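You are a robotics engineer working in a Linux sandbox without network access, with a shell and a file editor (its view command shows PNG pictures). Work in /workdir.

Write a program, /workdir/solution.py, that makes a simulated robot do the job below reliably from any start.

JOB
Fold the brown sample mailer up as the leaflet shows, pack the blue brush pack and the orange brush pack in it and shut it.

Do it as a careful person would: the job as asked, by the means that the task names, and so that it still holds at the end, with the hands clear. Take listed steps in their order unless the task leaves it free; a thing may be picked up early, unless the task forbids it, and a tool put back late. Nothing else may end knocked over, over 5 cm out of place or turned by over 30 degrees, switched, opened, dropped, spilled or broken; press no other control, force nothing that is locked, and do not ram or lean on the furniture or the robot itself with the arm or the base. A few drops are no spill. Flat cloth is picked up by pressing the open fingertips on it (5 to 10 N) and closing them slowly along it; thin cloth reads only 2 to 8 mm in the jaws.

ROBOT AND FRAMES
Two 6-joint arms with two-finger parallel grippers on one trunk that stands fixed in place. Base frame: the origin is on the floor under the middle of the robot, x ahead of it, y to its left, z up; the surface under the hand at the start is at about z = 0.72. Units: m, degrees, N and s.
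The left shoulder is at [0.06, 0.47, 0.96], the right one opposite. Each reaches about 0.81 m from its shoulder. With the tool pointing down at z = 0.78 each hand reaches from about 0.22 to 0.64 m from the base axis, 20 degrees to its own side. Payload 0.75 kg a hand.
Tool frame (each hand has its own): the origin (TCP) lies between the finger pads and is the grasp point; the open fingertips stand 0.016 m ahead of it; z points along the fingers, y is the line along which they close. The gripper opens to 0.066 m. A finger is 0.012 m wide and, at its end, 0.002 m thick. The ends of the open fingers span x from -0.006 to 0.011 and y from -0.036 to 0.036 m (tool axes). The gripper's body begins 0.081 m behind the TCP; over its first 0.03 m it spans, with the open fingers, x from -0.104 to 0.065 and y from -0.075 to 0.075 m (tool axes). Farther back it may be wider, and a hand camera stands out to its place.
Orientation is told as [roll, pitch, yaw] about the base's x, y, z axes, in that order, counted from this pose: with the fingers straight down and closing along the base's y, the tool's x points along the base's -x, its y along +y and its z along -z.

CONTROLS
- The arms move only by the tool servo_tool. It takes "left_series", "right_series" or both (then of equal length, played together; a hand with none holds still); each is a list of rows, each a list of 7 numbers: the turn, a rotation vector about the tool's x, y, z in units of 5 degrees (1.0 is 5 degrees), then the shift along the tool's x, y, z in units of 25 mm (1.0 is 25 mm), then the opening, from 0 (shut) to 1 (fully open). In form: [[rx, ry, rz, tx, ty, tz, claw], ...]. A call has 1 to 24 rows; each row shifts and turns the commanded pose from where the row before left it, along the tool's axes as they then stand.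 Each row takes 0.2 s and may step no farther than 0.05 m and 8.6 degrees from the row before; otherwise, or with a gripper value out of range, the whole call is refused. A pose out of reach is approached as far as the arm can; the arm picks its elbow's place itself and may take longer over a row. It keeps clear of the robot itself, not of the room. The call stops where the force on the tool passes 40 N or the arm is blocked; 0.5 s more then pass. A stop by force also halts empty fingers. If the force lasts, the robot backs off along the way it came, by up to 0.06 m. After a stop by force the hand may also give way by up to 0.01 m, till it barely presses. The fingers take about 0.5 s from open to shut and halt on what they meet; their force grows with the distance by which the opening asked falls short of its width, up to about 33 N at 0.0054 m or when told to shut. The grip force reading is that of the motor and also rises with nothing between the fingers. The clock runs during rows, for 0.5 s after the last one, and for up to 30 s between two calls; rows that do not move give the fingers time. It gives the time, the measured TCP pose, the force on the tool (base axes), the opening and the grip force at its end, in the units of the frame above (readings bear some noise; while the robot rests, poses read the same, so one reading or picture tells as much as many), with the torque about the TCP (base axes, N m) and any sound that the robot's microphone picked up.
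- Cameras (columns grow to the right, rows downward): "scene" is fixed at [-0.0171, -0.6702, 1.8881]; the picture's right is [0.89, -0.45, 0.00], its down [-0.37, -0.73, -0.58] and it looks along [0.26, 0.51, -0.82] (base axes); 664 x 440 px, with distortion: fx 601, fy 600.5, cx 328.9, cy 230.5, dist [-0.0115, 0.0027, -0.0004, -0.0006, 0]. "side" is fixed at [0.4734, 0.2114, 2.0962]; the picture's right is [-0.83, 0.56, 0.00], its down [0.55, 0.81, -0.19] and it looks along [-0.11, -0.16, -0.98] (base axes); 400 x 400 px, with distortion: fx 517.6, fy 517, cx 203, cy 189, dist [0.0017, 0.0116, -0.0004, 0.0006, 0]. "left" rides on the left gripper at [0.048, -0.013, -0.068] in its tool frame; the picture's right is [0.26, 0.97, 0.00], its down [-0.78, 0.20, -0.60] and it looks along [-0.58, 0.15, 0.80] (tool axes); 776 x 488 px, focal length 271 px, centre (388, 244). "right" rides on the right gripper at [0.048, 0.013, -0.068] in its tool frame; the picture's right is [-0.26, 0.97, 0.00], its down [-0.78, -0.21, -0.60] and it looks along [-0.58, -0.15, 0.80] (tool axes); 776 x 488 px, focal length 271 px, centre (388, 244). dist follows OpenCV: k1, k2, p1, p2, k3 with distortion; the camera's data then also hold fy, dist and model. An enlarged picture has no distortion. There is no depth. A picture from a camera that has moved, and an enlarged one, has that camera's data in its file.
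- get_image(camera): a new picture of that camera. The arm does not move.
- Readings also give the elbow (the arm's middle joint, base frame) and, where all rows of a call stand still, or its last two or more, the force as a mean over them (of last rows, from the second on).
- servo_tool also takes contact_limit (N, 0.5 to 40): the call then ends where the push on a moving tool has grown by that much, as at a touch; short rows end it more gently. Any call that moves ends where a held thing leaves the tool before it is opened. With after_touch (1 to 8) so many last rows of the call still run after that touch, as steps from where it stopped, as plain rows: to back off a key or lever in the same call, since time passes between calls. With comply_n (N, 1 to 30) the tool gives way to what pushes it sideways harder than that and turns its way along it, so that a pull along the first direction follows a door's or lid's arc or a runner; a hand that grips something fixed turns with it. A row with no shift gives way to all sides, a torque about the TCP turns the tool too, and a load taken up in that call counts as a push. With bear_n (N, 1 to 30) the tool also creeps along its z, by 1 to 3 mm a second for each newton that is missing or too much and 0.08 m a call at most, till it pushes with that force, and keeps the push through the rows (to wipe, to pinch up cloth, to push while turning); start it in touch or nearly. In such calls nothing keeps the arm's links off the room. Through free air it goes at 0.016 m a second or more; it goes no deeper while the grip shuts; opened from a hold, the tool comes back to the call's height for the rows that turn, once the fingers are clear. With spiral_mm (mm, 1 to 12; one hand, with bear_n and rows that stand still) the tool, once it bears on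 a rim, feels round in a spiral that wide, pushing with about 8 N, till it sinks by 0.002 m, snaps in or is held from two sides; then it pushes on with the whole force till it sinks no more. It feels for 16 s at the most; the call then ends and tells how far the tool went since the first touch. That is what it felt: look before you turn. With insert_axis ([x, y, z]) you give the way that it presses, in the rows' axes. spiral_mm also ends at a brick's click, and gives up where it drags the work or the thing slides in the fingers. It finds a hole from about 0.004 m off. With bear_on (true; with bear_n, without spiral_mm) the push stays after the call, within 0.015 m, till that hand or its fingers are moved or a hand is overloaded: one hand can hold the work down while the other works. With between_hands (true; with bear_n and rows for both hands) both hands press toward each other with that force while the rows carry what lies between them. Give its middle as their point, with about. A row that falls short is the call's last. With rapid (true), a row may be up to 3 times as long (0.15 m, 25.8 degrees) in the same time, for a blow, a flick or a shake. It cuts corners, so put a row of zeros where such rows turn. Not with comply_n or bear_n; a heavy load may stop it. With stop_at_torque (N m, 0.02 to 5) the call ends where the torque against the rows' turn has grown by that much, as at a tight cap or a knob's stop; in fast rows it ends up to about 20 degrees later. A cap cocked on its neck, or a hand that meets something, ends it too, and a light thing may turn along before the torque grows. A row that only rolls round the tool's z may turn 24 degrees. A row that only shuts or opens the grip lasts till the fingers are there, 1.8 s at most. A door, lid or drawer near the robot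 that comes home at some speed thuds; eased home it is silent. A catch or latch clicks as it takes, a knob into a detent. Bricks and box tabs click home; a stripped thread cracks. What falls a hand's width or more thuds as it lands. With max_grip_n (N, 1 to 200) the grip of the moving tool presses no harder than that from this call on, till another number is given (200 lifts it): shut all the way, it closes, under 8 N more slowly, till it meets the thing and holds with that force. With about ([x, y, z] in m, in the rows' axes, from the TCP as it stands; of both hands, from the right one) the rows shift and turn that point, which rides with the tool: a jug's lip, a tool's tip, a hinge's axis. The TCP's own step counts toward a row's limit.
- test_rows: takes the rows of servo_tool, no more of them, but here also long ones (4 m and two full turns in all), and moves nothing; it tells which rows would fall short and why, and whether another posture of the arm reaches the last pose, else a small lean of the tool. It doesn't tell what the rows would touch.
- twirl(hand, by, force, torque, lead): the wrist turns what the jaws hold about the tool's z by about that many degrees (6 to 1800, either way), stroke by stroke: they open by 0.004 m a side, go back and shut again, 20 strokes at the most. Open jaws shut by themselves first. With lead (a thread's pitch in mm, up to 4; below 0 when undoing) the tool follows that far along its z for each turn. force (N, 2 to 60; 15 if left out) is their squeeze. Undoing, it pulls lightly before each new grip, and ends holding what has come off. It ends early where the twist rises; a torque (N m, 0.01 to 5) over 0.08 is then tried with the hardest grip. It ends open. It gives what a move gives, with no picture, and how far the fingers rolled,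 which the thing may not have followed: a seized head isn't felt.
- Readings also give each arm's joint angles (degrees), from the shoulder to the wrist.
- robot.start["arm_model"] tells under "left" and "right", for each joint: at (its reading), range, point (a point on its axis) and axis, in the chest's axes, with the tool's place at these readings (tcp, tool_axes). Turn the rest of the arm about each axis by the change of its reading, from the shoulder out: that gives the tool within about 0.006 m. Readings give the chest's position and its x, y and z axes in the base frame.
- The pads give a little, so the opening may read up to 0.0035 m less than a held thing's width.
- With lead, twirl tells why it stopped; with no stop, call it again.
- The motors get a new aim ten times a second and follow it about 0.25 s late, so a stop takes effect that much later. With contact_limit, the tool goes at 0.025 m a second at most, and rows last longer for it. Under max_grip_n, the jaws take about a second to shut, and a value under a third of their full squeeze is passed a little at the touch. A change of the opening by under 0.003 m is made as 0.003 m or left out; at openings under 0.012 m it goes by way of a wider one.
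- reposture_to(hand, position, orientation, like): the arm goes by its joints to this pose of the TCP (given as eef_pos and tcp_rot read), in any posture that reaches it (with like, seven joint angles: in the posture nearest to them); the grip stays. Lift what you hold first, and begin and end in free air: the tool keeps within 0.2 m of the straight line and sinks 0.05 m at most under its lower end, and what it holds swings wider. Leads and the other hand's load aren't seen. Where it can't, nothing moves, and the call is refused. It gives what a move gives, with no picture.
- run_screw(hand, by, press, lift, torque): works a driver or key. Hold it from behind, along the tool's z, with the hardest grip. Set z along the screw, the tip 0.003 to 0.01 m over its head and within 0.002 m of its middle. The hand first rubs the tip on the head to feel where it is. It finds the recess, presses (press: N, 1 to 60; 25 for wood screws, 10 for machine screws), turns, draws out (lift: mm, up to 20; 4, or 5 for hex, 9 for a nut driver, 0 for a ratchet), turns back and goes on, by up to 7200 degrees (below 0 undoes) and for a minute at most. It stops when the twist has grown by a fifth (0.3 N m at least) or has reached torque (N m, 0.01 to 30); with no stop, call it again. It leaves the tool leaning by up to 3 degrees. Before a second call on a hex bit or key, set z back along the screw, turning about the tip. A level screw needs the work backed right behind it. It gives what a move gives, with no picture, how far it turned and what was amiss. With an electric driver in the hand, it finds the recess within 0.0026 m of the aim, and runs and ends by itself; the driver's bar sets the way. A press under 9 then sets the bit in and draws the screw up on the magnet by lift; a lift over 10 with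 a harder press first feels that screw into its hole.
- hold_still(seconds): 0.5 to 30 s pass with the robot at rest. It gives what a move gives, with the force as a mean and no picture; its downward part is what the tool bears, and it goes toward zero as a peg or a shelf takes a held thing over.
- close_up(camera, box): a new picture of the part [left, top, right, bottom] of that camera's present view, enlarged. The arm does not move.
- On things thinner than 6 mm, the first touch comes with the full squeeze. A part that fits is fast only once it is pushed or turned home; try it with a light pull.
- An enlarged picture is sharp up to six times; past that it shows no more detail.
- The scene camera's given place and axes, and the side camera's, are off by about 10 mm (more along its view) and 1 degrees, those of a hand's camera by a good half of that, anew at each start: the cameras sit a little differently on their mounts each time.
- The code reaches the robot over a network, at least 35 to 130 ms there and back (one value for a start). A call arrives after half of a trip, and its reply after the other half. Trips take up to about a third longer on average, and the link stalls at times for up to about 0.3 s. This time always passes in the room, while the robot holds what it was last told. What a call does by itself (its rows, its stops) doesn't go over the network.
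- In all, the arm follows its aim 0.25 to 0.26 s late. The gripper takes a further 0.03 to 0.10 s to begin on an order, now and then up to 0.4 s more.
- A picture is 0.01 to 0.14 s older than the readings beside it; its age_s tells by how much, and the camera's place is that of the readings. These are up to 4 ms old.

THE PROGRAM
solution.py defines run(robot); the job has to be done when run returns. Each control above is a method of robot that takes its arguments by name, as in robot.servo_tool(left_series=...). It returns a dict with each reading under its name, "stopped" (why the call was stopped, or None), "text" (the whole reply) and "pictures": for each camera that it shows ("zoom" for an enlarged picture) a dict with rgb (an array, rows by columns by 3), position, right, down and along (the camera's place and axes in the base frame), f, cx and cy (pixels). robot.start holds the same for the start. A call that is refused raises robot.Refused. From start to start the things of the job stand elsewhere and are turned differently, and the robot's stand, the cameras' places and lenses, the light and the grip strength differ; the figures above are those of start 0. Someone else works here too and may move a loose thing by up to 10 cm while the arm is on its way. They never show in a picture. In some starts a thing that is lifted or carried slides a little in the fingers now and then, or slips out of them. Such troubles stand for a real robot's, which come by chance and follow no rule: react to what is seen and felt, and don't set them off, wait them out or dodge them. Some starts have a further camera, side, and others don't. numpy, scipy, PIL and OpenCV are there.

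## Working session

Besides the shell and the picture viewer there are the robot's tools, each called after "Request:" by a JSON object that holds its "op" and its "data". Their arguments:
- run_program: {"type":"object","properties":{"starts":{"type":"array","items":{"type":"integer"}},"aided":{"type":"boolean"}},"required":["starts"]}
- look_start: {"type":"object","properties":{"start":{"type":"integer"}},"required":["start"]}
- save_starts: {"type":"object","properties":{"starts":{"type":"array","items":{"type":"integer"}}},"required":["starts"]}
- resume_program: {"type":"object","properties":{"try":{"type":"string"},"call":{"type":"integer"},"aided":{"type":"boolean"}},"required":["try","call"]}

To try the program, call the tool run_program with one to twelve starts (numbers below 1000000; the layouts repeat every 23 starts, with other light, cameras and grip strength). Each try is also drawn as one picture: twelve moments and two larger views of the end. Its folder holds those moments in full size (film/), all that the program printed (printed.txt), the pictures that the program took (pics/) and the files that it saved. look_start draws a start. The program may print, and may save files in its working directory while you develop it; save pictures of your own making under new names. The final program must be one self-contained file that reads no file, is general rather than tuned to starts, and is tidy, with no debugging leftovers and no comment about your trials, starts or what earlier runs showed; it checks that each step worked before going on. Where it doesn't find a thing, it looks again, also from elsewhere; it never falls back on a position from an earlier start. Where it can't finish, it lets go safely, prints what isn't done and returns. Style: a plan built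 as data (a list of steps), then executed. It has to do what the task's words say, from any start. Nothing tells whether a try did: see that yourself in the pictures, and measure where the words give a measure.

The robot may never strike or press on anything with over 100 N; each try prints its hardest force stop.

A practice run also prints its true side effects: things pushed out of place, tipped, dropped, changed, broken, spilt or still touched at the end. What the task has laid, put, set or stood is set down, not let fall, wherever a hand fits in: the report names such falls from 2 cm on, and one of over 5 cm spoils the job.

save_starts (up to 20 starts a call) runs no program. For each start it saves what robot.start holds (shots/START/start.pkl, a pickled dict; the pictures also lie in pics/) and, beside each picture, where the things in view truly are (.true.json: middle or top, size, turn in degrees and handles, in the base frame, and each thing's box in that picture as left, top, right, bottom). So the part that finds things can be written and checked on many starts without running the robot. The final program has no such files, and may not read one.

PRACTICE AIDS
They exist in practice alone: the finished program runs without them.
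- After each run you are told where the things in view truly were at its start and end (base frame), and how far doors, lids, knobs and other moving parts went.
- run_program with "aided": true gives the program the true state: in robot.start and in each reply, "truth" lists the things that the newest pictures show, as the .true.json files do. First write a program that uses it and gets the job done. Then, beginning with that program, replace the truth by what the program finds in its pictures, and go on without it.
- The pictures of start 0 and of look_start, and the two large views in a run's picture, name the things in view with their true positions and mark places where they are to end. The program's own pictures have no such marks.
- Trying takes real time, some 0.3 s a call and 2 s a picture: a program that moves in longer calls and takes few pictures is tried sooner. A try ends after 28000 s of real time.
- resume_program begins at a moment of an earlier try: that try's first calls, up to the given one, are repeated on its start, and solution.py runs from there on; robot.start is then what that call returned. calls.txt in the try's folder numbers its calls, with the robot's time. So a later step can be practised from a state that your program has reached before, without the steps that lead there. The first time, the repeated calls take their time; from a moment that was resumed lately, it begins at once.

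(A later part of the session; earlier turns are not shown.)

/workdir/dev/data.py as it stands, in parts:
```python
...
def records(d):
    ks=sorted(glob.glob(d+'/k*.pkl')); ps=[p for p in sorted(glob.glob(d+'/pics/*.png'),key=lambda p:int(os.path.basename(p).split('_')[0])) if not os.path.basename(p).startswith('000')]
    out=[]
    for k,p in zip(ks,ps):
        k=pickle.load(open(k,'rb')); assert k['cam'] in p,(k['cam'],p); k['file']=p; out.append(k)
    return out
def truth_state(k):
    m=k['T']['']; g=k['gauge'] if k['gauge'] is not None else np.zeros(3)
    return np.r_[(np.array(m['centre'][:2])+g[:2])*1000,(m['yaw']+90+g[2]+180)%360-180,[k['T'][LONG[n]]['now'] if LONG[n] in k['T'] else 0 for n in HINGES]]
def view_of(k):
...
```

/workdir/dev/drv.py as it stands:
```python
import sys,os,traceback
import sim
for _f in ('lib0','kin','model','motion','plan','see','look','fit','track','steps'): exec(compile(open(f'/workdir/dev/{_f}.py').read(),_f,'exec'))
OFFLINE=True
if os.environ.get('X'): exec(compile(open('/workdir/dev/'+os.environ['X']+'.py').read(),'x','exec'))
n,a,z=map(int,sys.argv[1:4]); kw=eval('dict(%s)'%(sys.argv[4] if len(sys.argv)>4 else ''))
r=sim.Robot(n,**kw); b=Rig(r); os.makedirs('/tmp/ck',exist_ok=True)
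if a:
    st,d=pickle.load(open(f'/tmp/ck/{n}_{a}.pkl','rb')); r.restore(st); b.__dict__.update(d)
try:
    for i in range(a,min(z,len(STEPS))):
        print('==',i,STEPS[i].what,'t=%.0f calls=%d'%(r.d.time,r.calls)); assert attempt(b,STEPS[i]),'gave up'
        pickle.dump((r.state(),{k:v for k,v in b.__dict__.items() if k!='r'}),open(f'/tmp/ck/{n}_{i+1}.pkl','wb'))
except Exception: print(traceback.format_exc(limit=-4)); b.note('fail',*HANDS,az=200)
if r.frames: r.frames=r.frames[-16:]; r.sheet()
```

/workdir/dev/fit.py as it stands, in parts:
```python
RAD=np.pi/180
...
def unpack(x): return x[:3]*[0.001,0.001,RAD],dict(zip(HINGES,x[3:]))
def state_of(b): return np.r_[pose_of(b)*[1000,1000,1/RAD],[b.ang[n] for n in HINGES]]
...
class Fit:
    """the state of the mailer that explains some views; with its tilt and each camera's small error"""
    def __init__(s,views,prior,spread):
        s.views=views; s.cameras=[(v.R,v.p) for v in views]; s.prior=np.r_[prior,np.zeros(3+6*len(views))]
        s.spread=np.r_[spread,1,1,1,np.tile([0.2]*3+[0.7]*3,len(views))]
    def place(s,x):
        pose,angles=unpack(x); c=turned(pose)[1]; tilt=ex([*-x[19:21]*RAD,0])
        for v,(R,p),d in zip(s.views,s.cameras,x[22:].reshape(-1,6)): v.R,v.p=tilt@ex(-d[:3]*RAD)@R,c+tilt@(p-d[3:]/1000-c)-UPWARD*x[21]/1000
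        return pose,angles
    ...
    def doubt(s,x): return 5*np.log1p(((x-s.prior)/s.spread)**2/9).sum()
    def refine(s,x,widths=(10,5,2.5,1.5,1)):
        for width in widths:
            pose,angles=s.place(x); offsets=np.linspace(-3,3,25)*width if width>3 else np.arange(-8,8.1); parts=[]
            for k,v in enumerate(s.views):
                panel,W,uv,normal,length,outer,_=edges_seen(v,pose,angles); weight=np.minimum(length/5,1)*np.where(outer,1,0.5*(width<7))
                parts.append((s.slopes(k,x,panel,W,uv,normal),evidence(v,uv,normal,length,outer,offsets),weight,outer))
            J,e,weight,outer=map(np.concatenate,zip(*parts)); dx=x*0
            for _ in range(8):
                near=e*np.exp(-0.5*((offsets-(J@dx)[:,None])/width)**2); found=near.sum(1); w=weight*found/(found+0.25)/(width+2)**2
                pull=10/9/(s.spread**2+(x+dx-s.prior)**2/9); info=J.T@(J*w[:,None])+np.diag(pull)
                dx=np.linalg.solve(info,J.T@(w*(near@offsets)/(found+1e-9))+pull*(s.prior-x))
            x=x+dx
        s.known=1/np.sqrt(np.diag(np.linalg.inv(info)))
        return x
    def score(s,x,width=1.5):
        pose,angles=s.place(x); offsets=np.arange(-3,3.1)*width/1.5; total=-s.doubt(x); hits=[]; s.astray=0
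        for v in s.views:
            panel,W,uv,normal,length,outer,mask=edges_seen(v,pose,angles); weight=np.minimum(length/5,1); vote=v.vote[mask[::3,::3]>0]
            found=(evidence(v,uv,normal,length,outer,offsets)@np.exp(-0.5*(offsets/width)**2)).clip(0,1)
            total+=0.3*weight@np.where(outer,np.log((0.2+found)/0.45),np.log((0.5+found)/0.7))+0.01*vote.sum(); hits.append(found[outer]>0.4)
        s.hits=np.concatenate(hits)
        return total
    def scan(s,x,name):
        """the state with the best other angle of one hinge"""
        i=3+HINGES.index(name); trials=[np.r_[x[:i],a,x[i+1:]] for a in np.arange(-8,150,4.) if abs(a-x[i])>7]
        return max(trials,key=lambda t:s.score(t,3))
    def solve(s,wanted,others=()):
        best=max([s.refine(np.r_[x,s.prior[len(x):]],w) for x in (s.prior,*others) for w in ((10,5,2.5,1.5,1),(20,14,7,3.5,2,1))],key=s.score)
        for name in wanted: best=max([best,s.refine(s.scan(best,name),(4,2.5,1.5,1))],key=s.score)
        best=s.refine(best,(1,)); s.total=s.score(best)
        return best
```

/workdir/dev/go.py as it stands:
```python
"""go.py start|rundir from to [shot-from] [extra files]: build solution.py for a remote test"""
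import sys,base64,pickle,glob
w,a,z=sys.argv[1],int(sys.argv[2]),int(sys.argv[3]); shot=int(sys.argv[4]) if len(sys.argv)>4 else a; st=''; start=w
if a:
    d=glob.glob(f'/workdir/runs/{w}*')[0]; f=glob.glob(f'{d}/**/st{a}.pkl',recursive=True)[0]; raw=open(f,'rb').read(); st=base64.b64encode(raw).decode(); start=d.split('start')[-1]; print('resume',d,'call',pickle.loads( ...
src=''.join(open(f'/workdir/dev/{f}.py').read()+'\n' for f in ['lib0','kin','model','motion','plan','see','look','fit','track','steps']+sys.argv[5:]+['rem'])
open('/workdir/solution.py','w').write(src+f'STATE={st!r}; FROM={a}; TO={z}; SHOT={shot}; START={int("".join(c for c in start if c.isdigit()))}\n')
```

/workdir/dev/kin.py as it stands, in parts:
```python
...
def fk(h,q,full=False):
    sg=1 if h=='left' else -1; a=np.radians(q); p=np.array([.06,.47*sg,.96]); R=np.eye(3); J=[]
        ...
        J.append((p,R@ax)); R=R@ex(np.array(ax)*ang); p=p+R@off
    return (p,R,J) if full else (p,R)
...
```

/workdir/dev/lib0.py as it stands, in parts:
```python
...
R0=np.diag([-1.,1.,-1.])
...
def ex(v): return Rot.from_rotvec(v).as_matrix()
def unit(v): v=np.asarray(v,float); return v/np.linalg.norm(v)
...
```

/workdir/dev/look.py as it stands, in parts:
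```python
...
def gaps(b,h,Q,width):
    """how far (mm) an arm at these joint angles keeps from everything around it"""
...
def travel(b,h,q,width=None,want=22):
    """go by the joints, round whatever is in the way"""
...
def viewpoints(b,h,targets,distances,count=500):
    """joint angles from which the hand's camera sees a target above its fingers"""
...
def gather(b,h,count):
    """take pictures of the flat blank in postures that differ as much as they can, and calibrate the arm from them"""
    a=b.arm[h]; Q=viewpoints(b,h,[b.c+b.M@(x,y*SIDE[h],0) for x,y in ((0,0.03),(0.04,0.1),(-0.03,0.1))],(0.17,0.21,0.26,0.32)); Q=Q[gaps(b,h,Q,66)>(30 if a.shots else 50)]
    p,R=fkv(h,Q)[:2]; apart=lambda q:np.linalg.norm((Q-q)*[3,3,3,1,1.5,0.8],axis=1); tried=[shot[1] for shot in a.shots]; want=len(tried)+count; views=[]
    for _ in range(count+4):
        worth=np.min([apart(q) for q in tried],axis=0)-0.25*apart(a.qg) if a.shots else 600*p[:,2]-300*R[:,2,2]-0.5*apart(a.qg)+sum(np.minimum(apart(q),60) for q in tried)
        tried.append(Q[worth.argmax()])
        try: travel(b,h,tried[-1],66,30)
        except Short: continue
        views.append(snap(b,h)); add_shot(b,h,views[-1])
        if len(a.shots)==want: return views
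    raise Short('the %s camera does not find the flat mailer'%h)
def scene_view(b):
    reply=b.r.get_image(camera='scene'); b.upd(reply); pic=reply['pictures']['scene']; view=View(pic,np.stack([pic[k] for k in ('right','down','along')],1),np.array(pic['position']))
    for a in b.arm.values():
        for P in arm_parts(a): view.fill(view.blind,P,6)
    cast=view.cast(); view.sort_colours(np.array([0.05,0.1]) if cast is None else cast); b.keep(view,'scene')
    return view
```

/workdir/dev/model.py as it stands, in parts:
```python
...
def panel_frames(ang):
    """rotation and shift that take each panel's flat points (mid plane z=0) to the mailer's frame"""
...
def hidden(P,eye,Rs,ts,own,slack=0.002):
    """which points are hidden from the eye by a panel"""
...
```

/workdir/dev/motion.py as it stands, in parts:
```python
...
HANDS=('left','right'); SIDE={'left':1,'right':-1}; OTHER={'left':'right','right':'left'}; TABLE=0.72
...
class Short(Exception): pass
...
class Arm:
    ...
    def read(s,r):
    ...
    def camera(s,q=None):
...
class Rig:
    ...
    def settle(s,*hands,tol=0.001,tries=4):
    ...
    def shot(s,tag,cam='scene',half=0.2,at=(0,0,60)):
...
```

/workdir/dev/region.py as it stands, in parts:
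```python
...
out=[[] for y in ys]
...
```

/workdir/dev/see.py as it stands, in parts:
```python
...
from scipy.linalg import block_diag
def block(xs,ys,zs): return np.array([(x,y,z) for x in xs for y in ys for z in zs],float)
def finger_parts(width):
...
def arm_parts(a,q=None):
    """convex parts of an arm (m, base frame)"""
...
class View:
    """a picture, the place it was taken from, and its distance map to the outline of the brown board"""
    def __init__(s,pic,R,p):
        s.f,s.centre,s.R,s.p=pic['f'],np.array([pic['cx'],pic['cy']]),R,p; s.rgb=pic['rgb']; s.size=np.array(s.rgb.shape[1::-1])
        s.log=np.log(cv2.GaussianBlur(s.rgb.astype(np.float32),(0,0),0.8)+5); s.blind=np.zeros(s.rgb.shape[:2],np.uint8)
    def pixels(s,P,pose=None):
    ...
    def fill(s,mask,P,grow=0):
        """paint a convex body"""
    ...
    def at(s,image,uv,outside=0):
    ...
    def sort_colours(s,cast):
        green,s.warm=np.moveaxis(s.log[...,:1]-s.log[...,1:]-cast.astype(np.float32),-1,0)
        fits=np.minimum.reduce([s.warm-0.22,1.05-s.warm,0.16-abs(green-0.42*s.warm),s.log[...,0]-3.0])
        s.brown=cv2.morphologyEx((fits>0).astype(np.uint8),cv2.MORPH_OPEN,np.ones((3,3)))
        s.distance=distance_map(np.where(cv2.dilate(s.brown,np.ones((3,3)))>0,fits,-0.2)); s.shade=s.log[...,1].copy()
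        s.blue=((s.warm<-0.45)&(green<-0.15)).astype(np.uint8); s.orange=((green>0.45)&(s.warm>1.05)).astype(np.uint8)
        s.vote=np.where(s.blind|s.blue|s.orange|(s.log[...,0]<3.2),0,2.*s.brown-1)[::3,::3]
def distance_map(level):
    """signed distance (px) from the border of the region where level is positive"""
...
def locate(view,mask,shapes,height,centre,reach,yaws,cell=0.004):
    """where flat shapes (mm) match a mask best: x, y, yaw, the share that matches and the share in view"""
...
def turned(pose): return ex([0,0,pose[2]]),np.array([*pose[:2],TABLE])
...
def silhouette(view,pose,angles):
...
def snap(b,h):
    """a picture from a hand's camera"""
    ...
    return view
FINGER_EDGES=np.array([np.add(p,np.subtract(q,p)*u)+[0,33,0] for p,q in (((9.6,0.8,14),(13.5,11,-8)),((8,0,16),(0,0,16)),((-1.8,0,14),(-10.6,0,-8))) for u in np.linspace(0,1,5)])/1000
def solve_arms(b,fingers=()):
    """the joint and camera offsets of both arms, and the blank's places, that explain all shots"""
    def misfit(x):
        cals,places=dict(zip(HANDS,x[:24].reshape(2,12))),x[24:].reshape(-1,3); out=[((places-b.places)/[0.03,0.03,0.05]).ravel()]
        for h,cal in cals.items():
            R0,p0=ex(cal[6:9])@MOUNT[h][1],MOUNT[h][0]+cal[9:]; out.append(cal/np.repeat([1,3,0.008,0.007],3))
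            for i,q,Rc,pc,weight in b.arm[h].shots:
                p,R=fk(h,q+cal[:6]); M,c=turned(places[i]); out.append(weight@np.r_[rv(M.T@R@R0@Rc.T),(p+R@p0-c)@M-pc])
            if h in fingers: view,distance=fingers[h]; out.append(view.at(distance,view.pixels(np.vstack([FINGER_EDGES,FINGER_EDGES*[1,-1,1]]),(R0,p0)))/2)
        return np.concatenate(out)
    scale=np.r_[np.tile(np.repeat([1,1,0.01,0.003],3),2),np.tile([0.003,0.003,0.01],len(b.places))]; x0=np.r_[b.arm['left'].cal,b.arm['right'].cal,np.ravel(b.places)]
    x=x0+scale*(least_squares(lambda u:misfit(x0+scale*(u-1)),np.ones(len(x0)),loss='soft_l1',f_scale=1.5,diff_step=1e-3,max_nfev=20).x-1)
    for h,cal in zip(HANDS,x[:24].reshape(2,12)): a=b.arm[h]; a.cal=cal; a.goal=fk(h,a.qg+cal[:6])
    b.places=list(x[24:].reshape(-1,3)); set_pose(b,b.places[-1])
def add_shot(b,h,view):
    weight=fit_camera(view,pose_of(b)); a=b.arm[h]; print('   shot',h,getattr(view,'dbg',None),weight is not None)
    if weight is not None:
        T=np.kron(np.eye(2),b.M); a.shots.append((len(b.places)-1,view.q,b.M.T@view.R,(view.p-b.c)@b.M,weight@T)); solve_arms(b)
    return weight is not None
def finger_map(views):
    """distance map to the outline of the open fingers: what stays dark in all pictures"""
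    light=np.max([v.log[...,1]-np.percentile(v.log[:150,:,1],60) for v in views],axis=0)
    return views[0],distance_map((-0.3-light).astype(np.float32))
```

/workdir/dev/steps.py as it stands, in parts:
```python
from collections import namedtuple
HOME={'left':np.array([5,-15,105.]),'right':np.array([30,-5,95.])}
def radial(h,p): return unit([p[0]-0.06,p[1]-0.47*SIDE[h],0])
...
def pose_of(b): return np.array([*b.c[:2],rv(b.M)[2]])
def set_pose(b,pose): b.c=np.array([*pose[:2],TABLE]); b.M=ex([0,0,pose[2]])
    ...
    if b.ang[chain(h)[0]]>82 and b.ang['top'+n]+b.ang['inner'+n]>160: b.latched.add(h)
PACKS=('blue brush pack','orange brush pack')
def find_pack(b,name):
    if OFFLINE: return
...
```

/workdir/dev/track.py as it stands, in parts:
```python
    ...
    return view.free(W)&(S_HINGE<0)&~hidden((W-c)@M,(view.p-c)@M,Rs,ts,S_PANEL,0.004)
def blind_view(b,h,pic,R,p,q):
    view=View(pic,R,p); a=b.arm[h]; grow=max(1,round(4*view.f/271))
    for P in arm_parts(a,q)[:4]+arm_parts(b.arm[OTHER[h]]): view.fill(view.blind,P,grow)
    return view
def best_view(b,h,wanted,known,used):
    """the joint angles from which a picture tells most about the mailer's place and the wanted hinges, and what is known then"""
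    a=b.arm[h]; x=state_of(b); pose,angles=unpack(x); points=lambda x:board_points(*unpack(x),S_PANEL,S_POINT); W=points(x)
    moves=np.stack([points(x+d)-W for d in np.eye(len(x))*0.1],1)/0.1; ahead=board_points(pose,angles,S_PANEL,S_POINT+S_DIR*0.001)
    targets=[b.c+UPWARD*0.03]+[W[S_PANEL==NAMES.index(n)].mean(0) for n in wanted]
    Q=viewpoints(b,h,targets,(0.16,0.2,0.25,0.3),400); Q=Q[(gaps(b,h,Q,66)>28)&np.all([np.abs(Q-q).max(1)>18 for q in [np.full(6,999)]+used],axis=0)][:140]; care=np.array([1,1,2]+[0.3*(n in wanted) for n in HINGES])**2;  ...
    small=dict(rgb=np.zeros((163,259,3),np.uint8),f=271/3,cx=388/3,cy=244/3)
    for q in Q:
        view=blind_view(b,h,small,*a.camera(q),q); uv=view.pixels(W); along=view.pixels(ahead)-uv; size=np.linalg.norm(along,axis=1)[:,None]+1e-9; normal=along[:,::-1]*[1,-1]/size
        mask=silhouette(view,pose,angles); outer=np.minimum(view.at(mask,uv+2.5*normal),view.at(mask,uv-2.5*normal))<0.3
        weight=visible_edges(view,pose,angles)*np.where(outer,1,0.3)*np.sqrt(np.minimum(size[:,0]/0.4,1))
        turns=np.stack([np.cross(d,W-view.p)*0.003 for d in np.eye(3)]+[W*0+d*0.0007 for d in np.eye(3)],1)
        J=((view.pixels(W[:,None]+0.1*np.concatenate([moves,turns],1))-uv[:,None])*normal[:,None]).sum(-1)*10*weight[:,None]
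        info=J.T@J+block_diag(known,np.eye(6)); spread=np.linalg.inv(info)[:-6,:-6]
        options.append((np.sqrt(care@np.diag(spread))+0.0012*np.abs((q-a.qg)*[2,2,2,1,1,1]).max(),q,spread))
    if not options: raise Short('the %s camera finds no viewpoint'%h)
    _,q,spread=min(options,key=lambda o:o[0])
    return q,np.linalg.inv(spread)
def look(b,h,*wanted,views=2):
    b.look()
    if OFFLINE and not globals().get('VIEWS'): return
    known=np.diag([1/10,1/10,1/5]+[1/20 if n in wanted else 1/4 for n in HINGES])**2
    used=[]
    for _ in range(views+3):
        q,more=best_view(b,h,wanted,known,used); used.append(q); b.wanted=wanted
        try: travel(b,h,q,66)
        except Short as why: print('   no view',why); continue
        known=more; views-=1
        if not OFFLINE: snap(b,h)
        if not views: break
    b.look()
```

View /workdir/pics/m.png

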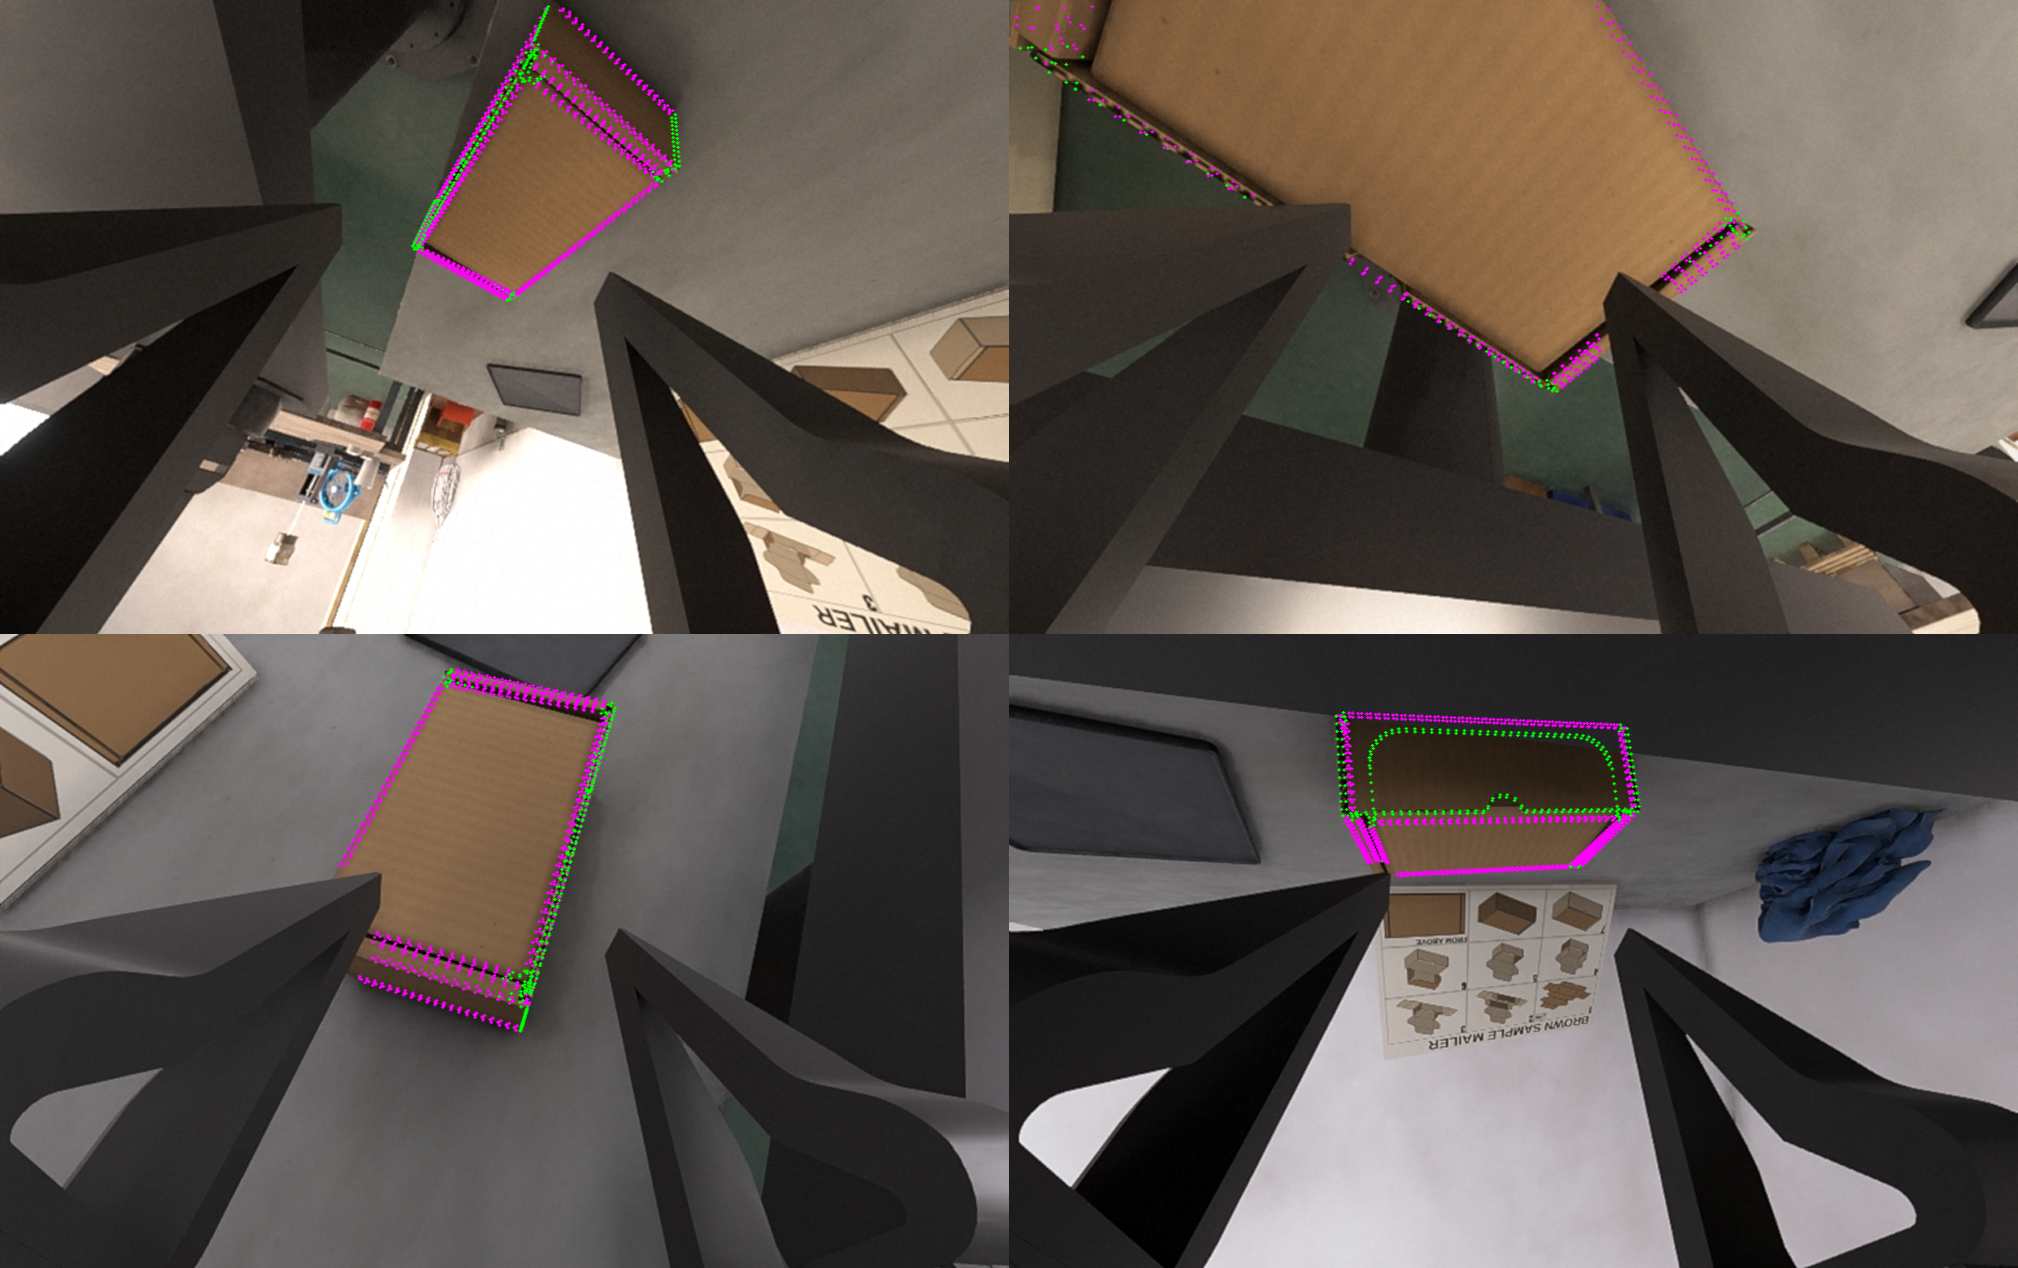

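```bash
cd /workdir/dev && mkdir -p bak1 && cp *.py bak1/ && python3 - <<'E'
import re
def edit(f,*pairs):
    s=open(f).read()
    for a,b in pairs:
        assert s.count(a)==1,(f,a,s.count(a)); s=s.replace(a,b)
    open(f,'w').write(s)
def cut(f,start,end):
    s=open(f).read(); i=s.index(start); k=s.index(end,i) if end else len(s); open(f,'w').write(s[:i]+s[k:])
edit('see.py',("""        s.blue=((s.warm<-0.45)&(green<-0.15)).astype(np.uint8); s.orange=((green>0.45)&(s.warm>1.05)).astype(np.uint8)
        s.vote=np.where(s.blind|s.blue|s.orange|(s.log[...,0]<3.2),0,2.*s.brown-1)[::3,::3]
""","""        blue=(s.warm<-0.25)&(green<-0.05)&(s.log[...,2]>3); orange=((s.warm>1.15)|(green-0.3*s.warm>0.17)&(s.warm>0.45))&(s.log[...,0]>3.5)
        s.colour={name:cv2.morphologyEx((m&(s.blind==0)).astype(np.uint8),cv2.MORPH_OPEN,np.ones((2,2))) for name,m in zip(PACKS,(blue,orange))}
        s.vote=np.where(s.blind|blue|orange|(s.log[...,0]<3.2),0,2.*s.brown-1)[::3,::3]
    def ground(s,uv,height):
        \"\"\"the points at a height that these pixels show\"\"\"
        rays=np.c_[(uv-s.centre)/s.f,np.ones(len(uv))]@s.R.T
        return s.p+rays*((height-s.p[2])/np.minimum(rays[:,2],-0.01))[:,None]
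    def shows(s,P,pose,angles):
        \"\"\"which points neither the robot nor the mailer hides\"\"\"
        M,c=turned(pose); return s.free(P)&~hidden((P-c)@M,(s.p-c)@M,*panel_frames(angles),np.full(len(P),-1))
"""),("def block(","PACKS=('blue brush pack','orange brush pack')\ndef block("))
edit('steps.py',("PACKS=('blue brush pack','orange brush pack')\n",""))
cut('look.py','FINGER_EDGES=','def solve_arms'); cut('look.py','def finger_map','def fkv'); cut('look.py','def scene_view',None)
edit('look.py',("def solve_arms(b,fingers=()):","def solve_arms(b):"),("""            if h in fingers: view,distance=fingers[h]; out.append(view.at(distance,view.pixels(np.vstack([FINGER_EDGES,FINGER_EDGES*[1,-1,1]]),(R0,p0)))/2)
""",""),
("and the blank's places, that","and the blank's place, that"),
("cals,places=dict(zip(HANDS,x[:24].reshape(2,12))),x[24:].reshape(-1,3); out=[((places-b.places)/[0.03,0.03,0.05]).ravel()]","cals=dict(zip(HANDS,x[:24].reshape(2,12))); M,c=turned(x[24:]); out=[(x[24:]-pose_of(b))/[0.03,0.03,0.05]]"),
("for i,q,Rc,pc,weight in b.arm[h].shots:\n                p,R=fk(h,q+cal[:6]); M,c=turned(places[i]); out","for q,Rc,pc,weight in b.arm[h].shots:\n                p,R=fk(h,q+cal[:6]); out"),
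("np.tile([0.003,0.003,0.01],len(b.places))]; x0=np.r_[b.arm['left'].cal,b.arm['right'].cal,np.ravel(b.places)]","0.003,0.003,0.01]; x0=np.r_[b.arm['left'].cal,b.arm['right'].cal,pose_of(b)]"),
("    b.places=list(x[24:].reshape(-1,3)); set_pose(b,b.places[-1])\n","""    set_pose(b,x[24:])
def shots_apart(b):
    \"\"\"how far (mm) the shots disagree about the blank's place\"\"\"
    corners=block((-0.1,0.1),(-0.1,0.1),(0,)); errors=[]
    for a in b.arm.values():
        for q,Rc,pc,_ in a.shots: R,p=a.camera(q); errors.append(np.linalg.norm((corners-pc)@Rc@R.T+p-b.c-corners@b.M.T,axis=1).mean()*1000)
    b.note('shots %s'%np.round(errors,1))
    return max(errors)
"""),
("a.shots.append((len(b.places)-1,view.q,","a.shots.append((view.q,"),("tried=[shot[1] for","tried=[shot[0] for"),
("; want=len(tried)+count; views=[]","; want=len(tried)+count"),("views.append(snap(b,h)); add_shot(b,h,views[-1])","add_shot(b,h,snap(b,h))"),("return views","return"),
("; print('   shot',h,getattr(view,'dbg',None),weight is not None)","; b.note('   shot %s %s'%(h,getattr(view,'dbg',None)))"),("; solve_arms(b)\n    return weight is not None","; solve_arms(b)"))
s=open('fit.py').read(); i=s.index("    def solve(s"); s=s[:i]+'''    def settle(s,x,hinges):
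        """try other angles of these hinges, one by one"""
        for name in hinges: x=max([x,s.refine(s.scan(x,name),(4,2.5,1.5,1))],key=s.score)
        x=s.refine(x,(1,)); s.score(x); s.good=len(s.hits)>40 and s.hits.mean()>0.65
        return x
    def solve(s,hinges,*others):
        """the best state near the expected one, or near others"""
        starts=[np.r_[x,s.prior[len(x):]] for x in (s.prior,*others)]
        return s.settle(max([s.refine(x,w) for x in starts for w in ((10,5,2.5,1.5,1),(20,14,7,3.5,2,1))],key=s.score),hinges)
    def search(s,hinges,*others):
        """the best state anywhere around the expected place"""
        def covers(x): pose,angles=unpack(x); return sum(v.vote[silhouette(v,pose,angles)[::3,::3]>0].sum() for v in s.views)
        s.place(s.prior); steps=np.arange(-120,121,20); shifts=np.pad(block(steps,steps,np.arange(-36,37,12)),((0,0),(0,16)))
        found=sorted(s.prior[:19]+shifts,key=covers)[-5:]
        return s.solve(hinges,*found,*[np.r_[found[-1][:3],x[3:]] for x in others])
'''
s=s.replace("        s.known=1/np.sqrt(np.diag(np.linalg.inv(info)))\n","        s.vague=np.linalg.inv(info)[:19,:19]\n").replace("; s.astray=0","")
s=s.replace("""    def refine(s,x,widths=(10,5,2.5,1.5,1)):
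""","""    def refine(s,x,widths):
        \"\"\"draw the edges to the nearest ones in the pictures, looking ever more narrowly (px)\"\"\"
""").replace("""    def score(s,x,width=1.5):
""","""    def score(s,x,width=1.5):
        \"\"\"how well a state agrees with the pictures and with what was expected\"\"\"
""").replace("s.cameras=[(v.R,v.p) for v in views]","s.cameras=[v.read for v in views]")
open('fit.py','w').write(s)
edit('see.py',("s.rgb=pic['rgb'];","s.read=R,p; s.rgb=pic['rgb'];"))
cut('track.py','def look(',None)
edit('track.py',("def blind_view(b,h,pic,R,p,q):\n    view=View(pic,R,p); a=b.arm[h]; grow=max(1,round(4*view.f/271))\n    for P in arm_parts(a,q)[:4]+arm_parts(b.arm[OTHER[h]]): view.fill(view.blind,P,grow)",
"def preview(b,h,q):\n    \"\"\"a small empty view from these joint angles, with what the robot would hide\"\"\"\n    a=b.arm[h]; view=View(dict(rgb=np.zeros((163,259,3),np.uint8),f=271/3,cx=388/3,cy=244/3),*a.camera(q))\n    for P in arm_parts(a,q)[:4]+arm_parts(b.arm[OTHER[h]]): view.fill(view.blind,P,1)"),
("    small=dict(rgb=np.zeros((163,259,3),np.uint8),f=271/3,cx=388/3,cy=244/3)\n",""),("blind_view(b,h,small,*a.camera(q),q)","preview(b,h,q)"),
(", and what is known then",""),("options.append((np.sqrt(care@np.diag(spread))+0.0012*np.abs((q-a.qg)*[2,2,2,1,1,1]).max(),q,spread))","options.append(np.sqrt(care@np.diag(spread))+0.0012*np.abs((q-a.qg)*[2,2,2,1,1,1]).max())"),
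("    _,q,spread=min(options,key=lambda o:o[0])\n    return q,np.linalg.inv(spread)","    return Q[np.argmin(options)]"))
open('track.py','a').write('''def gaze(b,h,P,distances,earlier=()):
    """take a picture from where the hand's camera looks down on most of these points, away from earlier views"""
    a=b.arm[h]; Q=viewpoints(b,h,[P.mean(0)],distances,600); Q=Q[gaps(b,h,Q,66)>(30 if a.shots else 50)][:200]; worth=[]
    for q in Q:
        view=preview(b,h,q); apart=min([np.linalg.norm(view.p-v.p) for v in earlier]+[0.15])
        worth.append(100*view.shows(P,pose_of(b),b.ang).mean()+40*unit(view.p-P.mean(0))[2]+200*apart-0.04*np.abs((q-a.qg)*[2,2,2,1,1,1]).max())
    for q in Q[np.argsort(worth)[::-1][:4]]:
        try: travel(b,h,q,66)
        except Short: continue
        return snap(b,h)
    raise Short('the %s camera finds no viewpoint'%h)
def patch(centre,half,height=TABLE):
    """a grid of points round a place"""
    return block(*[c+np.linspace(-r,r,7) for c,r in zip(centre,half)],[height])
def latched_hinges(b): return [k+h[0].upper() for h in b.latched for k in ('outer','top','inner','fear','bear')]+['front','back']*bool(b.latched)
def spreads(b,wanted=()):
    """how far the state may lie from the expected one"""
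    loose=dict(back=7,front=4,bearL=5,bearR=5)
    return np.r_[6,6,3,[1 if n in latched_hinges(b) else 10 if n in wanted else loose.get(n,3) for n in HINGES]]
def look(b,h,*wanted,views=1):
    """take pictures till the mailer's place and the wanted hinges are known"""
    prior,spread=state_of(b),spreads(b,wanted); known=np.diag(1/spread**2); seen,used=[],[]; b.wanted=wanted
    free=sorted((n for n in HINGES if n not in latched_hinges(b)),key=lambda n:n not in wanted); before=np.r_[prior[:3],b.seen[3:]]; found=False
    limits=np.r_[1.5,1.5,0.8,[2.2 if n in wanted and n in free and not n.startswith(('top','inner','lid')) else 99 for n in HINGES]]
    for _ in range(views+3):
        used.append(best_view(b,h,wanted,known,used))
        try: travel(b,h,used[-1],66)
        except Short: continue
        seen.append(snap(b,h)); fit=Fit(seen,prior,spread); x=fit.solve(free,before,state_of(b))
        if not fit.good:
            seen.append(gaze(b,h,patch(b.c,(0.18,0.22),TABLE+0.04),(0.4,0.46,0.52),seen)); spread[:3]=60,60,20
            fit=Fit(seen,prior,spread); x=fit.search(free,before)
        b.verdict(fit,x,wanted)
        if not fit.good: continue
        pose,b.ang=unpack(x); set_pose(b,pose); b.seen=x[:19]; known=np.linalg.inv(fit.vague); found=True
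        if len(seen)>=views and (np.diag(fit.vague)<limits**2).all(): break
    if not found: raise Short('the mailer is not to be seen')
def glance(b,h):
    """make sure, from where the hand is, that the mailer is still in its place"""
    b.wanted=('glance',); prior=state_of(b); fit=Fit([snap(b,h)],prior,spreads(b)); x=fit.solve(()); b.verdict(fit,x,())
    if len(fit.hits)>40 and (fit.hits.mean()<0.5 or (abs(x[:3]-prior[:3])>[6,8,4]).any()): raise Short('the mailer has been moved')
''')
open('packs.py','w').write('''FLAT,ON_EDGE=np.array([19,67.5,9]),np.array([9,67.5,19])
Pack=namedtuple('Pack','centre axes half')
def pack_corners(pack): return pack.centre+block(*[(-r,r) for r in pack.half])@pack.axes.T/1000
def pack_outline(view,name):
    """the convex outline (px) of the largest patch of a pack's colour on the table, or None"""
    colour=view.colour[name]; count,labels=cv2.connectedComponents(cv2.dilate(colour,np.ones((7,7)))); best=(0.0006,None)
    for i in range(1,count):
        uv=np.argwhere((labels==i)&(colour>0))[:,::-1].astype(np.int32)
        if len(uv)<60: continue
        hull=cv2.convexHull(uv)[:,0]; P=view.ground(hull,TABLE+0.018)[:,:2]; area=cv2.contourArea(P.astype(np.float32)); x,y=P.mean(0)
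        if best[0]<area<0.02 and 0.17<x<0.75 and -0.48<y<0.42: best=area,hull
    return best[1]
def rim_of(pack,eye):
    """points (mm, the pack's own axes) on the edges of a pack's outline as seen from an eye"""
    e=(eye-pack.centre)@pack.axes*1000; P=[]
    for k in range(3):
        i,j=(k+1)%3,(k+2)%3
        for si in (1,-1):
            for sj in (1,-1):
                if (si*e[i]>pack.half[i])!=(sj*e[j]>pack.half[j]):
                    u=np.arange(2.5-pack.half[k],pack.half[k]-2,4); P.append(np.roll(np.c_[u,0*u+si*pack.half[i],0*u+sj*pack.half[j]],k,axis=1))
    return np.vstack(P)
def fit_pack(b,views,name):
    """the place of a pack that fits its outlines in these views, or None"""
    outlines=[(v,o) for v in views for o in [pack_outline(v,name)] if o is not None]; maps=[]; best=(0,None)
    if not outlines: return None
    for v,o in outlines: maps.append(distance_map(cv2.fillConvexPoly(np.full(v.blind.shape,-1,np.float32),o,1)))
    ground=max((v.ground(o,TABLE+0.018)[:,:2].astype(np.float32) for v,o in outlines),key=cv2.contourArea); middle,size,turn=cv2.minAreaRect(ground)
    for half,roll in ((FLAT,0),(ON_EDGE,0),(FLAT,30),(FLAT,-30)):
        rest=np.array([*middle,TABLE+0.003+half[2]/1000]); flat=ex([0,0,np.radians(turn+90*(size[0]>size[1]))]); x=np.array([0,0,abs(roll)/4,0,roll,0.])
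        pose=lambda x:Pack(rest+x[:3]/1000,flat@ex(x[3:]*RAD),half)
        for scale in (8,3,1):
            pack=pose(x); rims=[rim_of(pack,v.p) for v,_ in outlines]; at=lambda pack,P:pack.centre+P@pack.axes.T/1000
            rims=[P[v.shows(at(pack,P),pose_of(b),b.ang)] for (v,_),P in zip(outlines,rims)]
            misfit=lambda x:np.concatenate([v.at(m,v.pixels(at(pose(x),P)),20) for (v,_),m,P in zip(outlines,maps,rims)])
            if sum(map(len,rims))<15: break
            x=least_squares(lambda u:np.r_[misfit(u-100),(u-100)/[20,20,1,1,1,20]],x+100,loss='cauchy',f_scale=scale,diff_step=1e-3,max_nfev=25).x-100
        else:
            r=misfit(x); worth=np.exp(-r**2/8).mean()-0.002*(abs(x[3:5]).max()+20*(half is ON_EDGE))
            if worth>best[0]: best=worth,pose(x)
    b.note('   %s fit %.2f'%(name,best[0]))
    return best[1] if best[0]>0.45 else None
def locate_pack(b,h,name,near):
    """look for a pack near a place, then all over the table, and from two sides once it is seen"""
    places=[(near,(0.12,0.12)),((0.42,-0.2),(0.2,0.25)),(b.c,(0.05,0.08)),((0.42,0.1),(0.2,0.25))]; seen=[]; b.wanted=(name,)
    for centre,half in places:
        seen.append(gaze(b,h,patch(centre,half,TABLE+0.02),np.array([0.2,0.26,0.32])+half[1]*0.7,seen)); pack=fit_pack(b,seen[-1:],name)
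        if pack:
            views=seen[-1:]+[gaze(b,h,pack.centre+(pack_corners(pack)-pack.centre)*1.15,(0.18,0.22,0.26),seen[-1:])]; pack=fit_pack(b,views,name)
            if pack: return pack
    raise Short('the %s is not to be seen'%name)
def locate_tray(b):
    """find the black tray with the right hand's camera"""
    seen=[]; b.wanted=('tray',)
    for _ in range(4):
        view=gaze(b,'right',patch(b.tray,(0.16,0.18)),(0.38,0.44,0.5),seen); seen.append(view); pose,match,share=tray_in(view); b.note('   tray %s %.2f %.2f'%(pose,match,share))
        if match>0.7:
            b.tray=pose
            if share>0.75: return
    raise Short('the tray is not to be seen')
def tray_in(view):
    P=block(np.arange(0.3,0.62,0.01),np.arange(-0.35,0.05,0.01),[TABLE]); table=np.percentile(view.at(view.shade,view.pixels(P[view.free(P)])),70)
    packs=cv2.dilate(sum(view.colour.values()),np.ones((9,9))); mask=np.where(packs>0,1.3,view.shade<table-0.4)
    return locate(view,mask,[np.array([(-85,-95),(85,-95),(85,95),(-85,95)])],TABLE+0.006,(0.47,-0.2),0.2,np.radians(np.arange(-90,90,3)))
''')
edit('steps.py',("from collections import namedtuple\n",""))
s=open('packs.py').read(); open('packs.py','w').write("from collections import namedtuple\n"+s)
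for f in ('data.py','drv.py','go.py'): edit(f,("'track','steps'","'track','packs','steps'"))
E
cat > t24.py <<'E'
exec(open('data.py').read())
class B: 
    def note(s,t): s.t=t
b=B()
for d in [d for d in sorted(glob.glob('/workdir/runs/056_*')) if d[-2:] not in('29','40')]:
    for k in records(d):
        if k['tag'] not in(16,17) or k['cam']!='right' or not 'pack' in k['wanted'][0] or 30<k['arms']['right']['width']<40: continue
        v=view_of(k); pose,b.ang=unpack(truth_state(k)); set_pose(b,pose); out=''; t0=time.time()
        for n in PACKS:
            t=k['T'][n]; b.t=''; p=fit_pack(b,[v],n)
            out+=' | %s %s '%(n[0],b.t[-4:])+('none' if p is None else '%s yaw %.1f tilt %.0f/%d %d'%(((p.centre-t['centre']-k['gauge']*[1,1,0])*1000).round(0),(np.degrees(np.arctan2(p.axes[1,1],p.axes[0,1]))-t['yaw']-k['gauge'][2]+90)%180-90,np.degrees(np.arccos(p.axes[2,2])),t['tilt'],p.half[0]))
        if k['arms']['right']['width']>60:
            pose,m,sh=tray_in(v); t=k['T']['black sample tray']; out+=' | tray %s %.0f %.2f %.2f'%(((pose[:2]-t['centre'][:2])*1000).round(),(np.degrees(pose[2])-t['yaw']+90)%180-90,m,sh)
        print(d[-2:],k['file'][-13:-10],out,'%.1fs'%(time.time()-t0))
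E
python3 t24.py
```

```text
Traceback (most recent call last):
  File "<stdin>", line 23, in <module>
  File "<stdin>", line 8, in cut
ValueError: substring not found
Traceback (most recent call last):
  File "/workdir/dev/t24.py", line 10, in <module>
    t=k['T'][n]; b.t=''; p=fit_pack(b,[v],n)
                           ^^^^^^^^
NameError: name 'fit_pack' is not defined. Did you mean: 'find_pack'?
```

```bash
cd /workdir/dev && grep -n "^def \|^class \|^FINGER" see.py look.py | cut -c1-60; ls /tmp/bash_jobs.$UID -t | head -3; ls /tmp/bash_jobs.$UID/$(ls /tmp/bash_jobs.$UID -t | sed -n 2p)
```

```text
see.py:5:def block(xs,ys,zs): return np.array([(x,y,z) for x
see.py:6:def finger_parts(width):
see.py:11:def arm_parts(a,q=None):
see.py:17:class View:
see.py:58:def distance_map(level):
see.py:63:def locate(view,mask,shapes,height,centre,reach,ya
see.py:74:def placed(P,pose): return P@ex([0,0,pose[2]])[:2,
see.py:75:def turned(pose): return ex([0,0,pose[2]]),np.arra
see.py:77:def board_points(pose,angles,panels,P):
see.py:82:def silhouette(view,pose,angles):
see.py:86:def rim(view,pose,angles):
see.py:94:def fit_camera(view,pose):
see.py:110:def snap(b,h):
see.py:118:FINGER_EDGES=np.array([np.add(p,np.subtract(q,p)*
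see.py:119:def solve_arms(b,fingers=()):
see.py:133:def add_shot(b,h,view):
see.py:138:def finger_map(views):
look.py:1:def fkv(h,Q):
look.py:6:def arm_points(b,h,Q,width):
look.py:10:def gaps(b,h,Q,width):
look.py:17:def travel(b,h,q,width=None,want=22):
look.py:33:def viewpoints(b,h,targets,distances,count=500):
look.py:38:def gather(b,h,count):
look.py:50:def scene_view(b):
c0c557132400
c0c557132400
```

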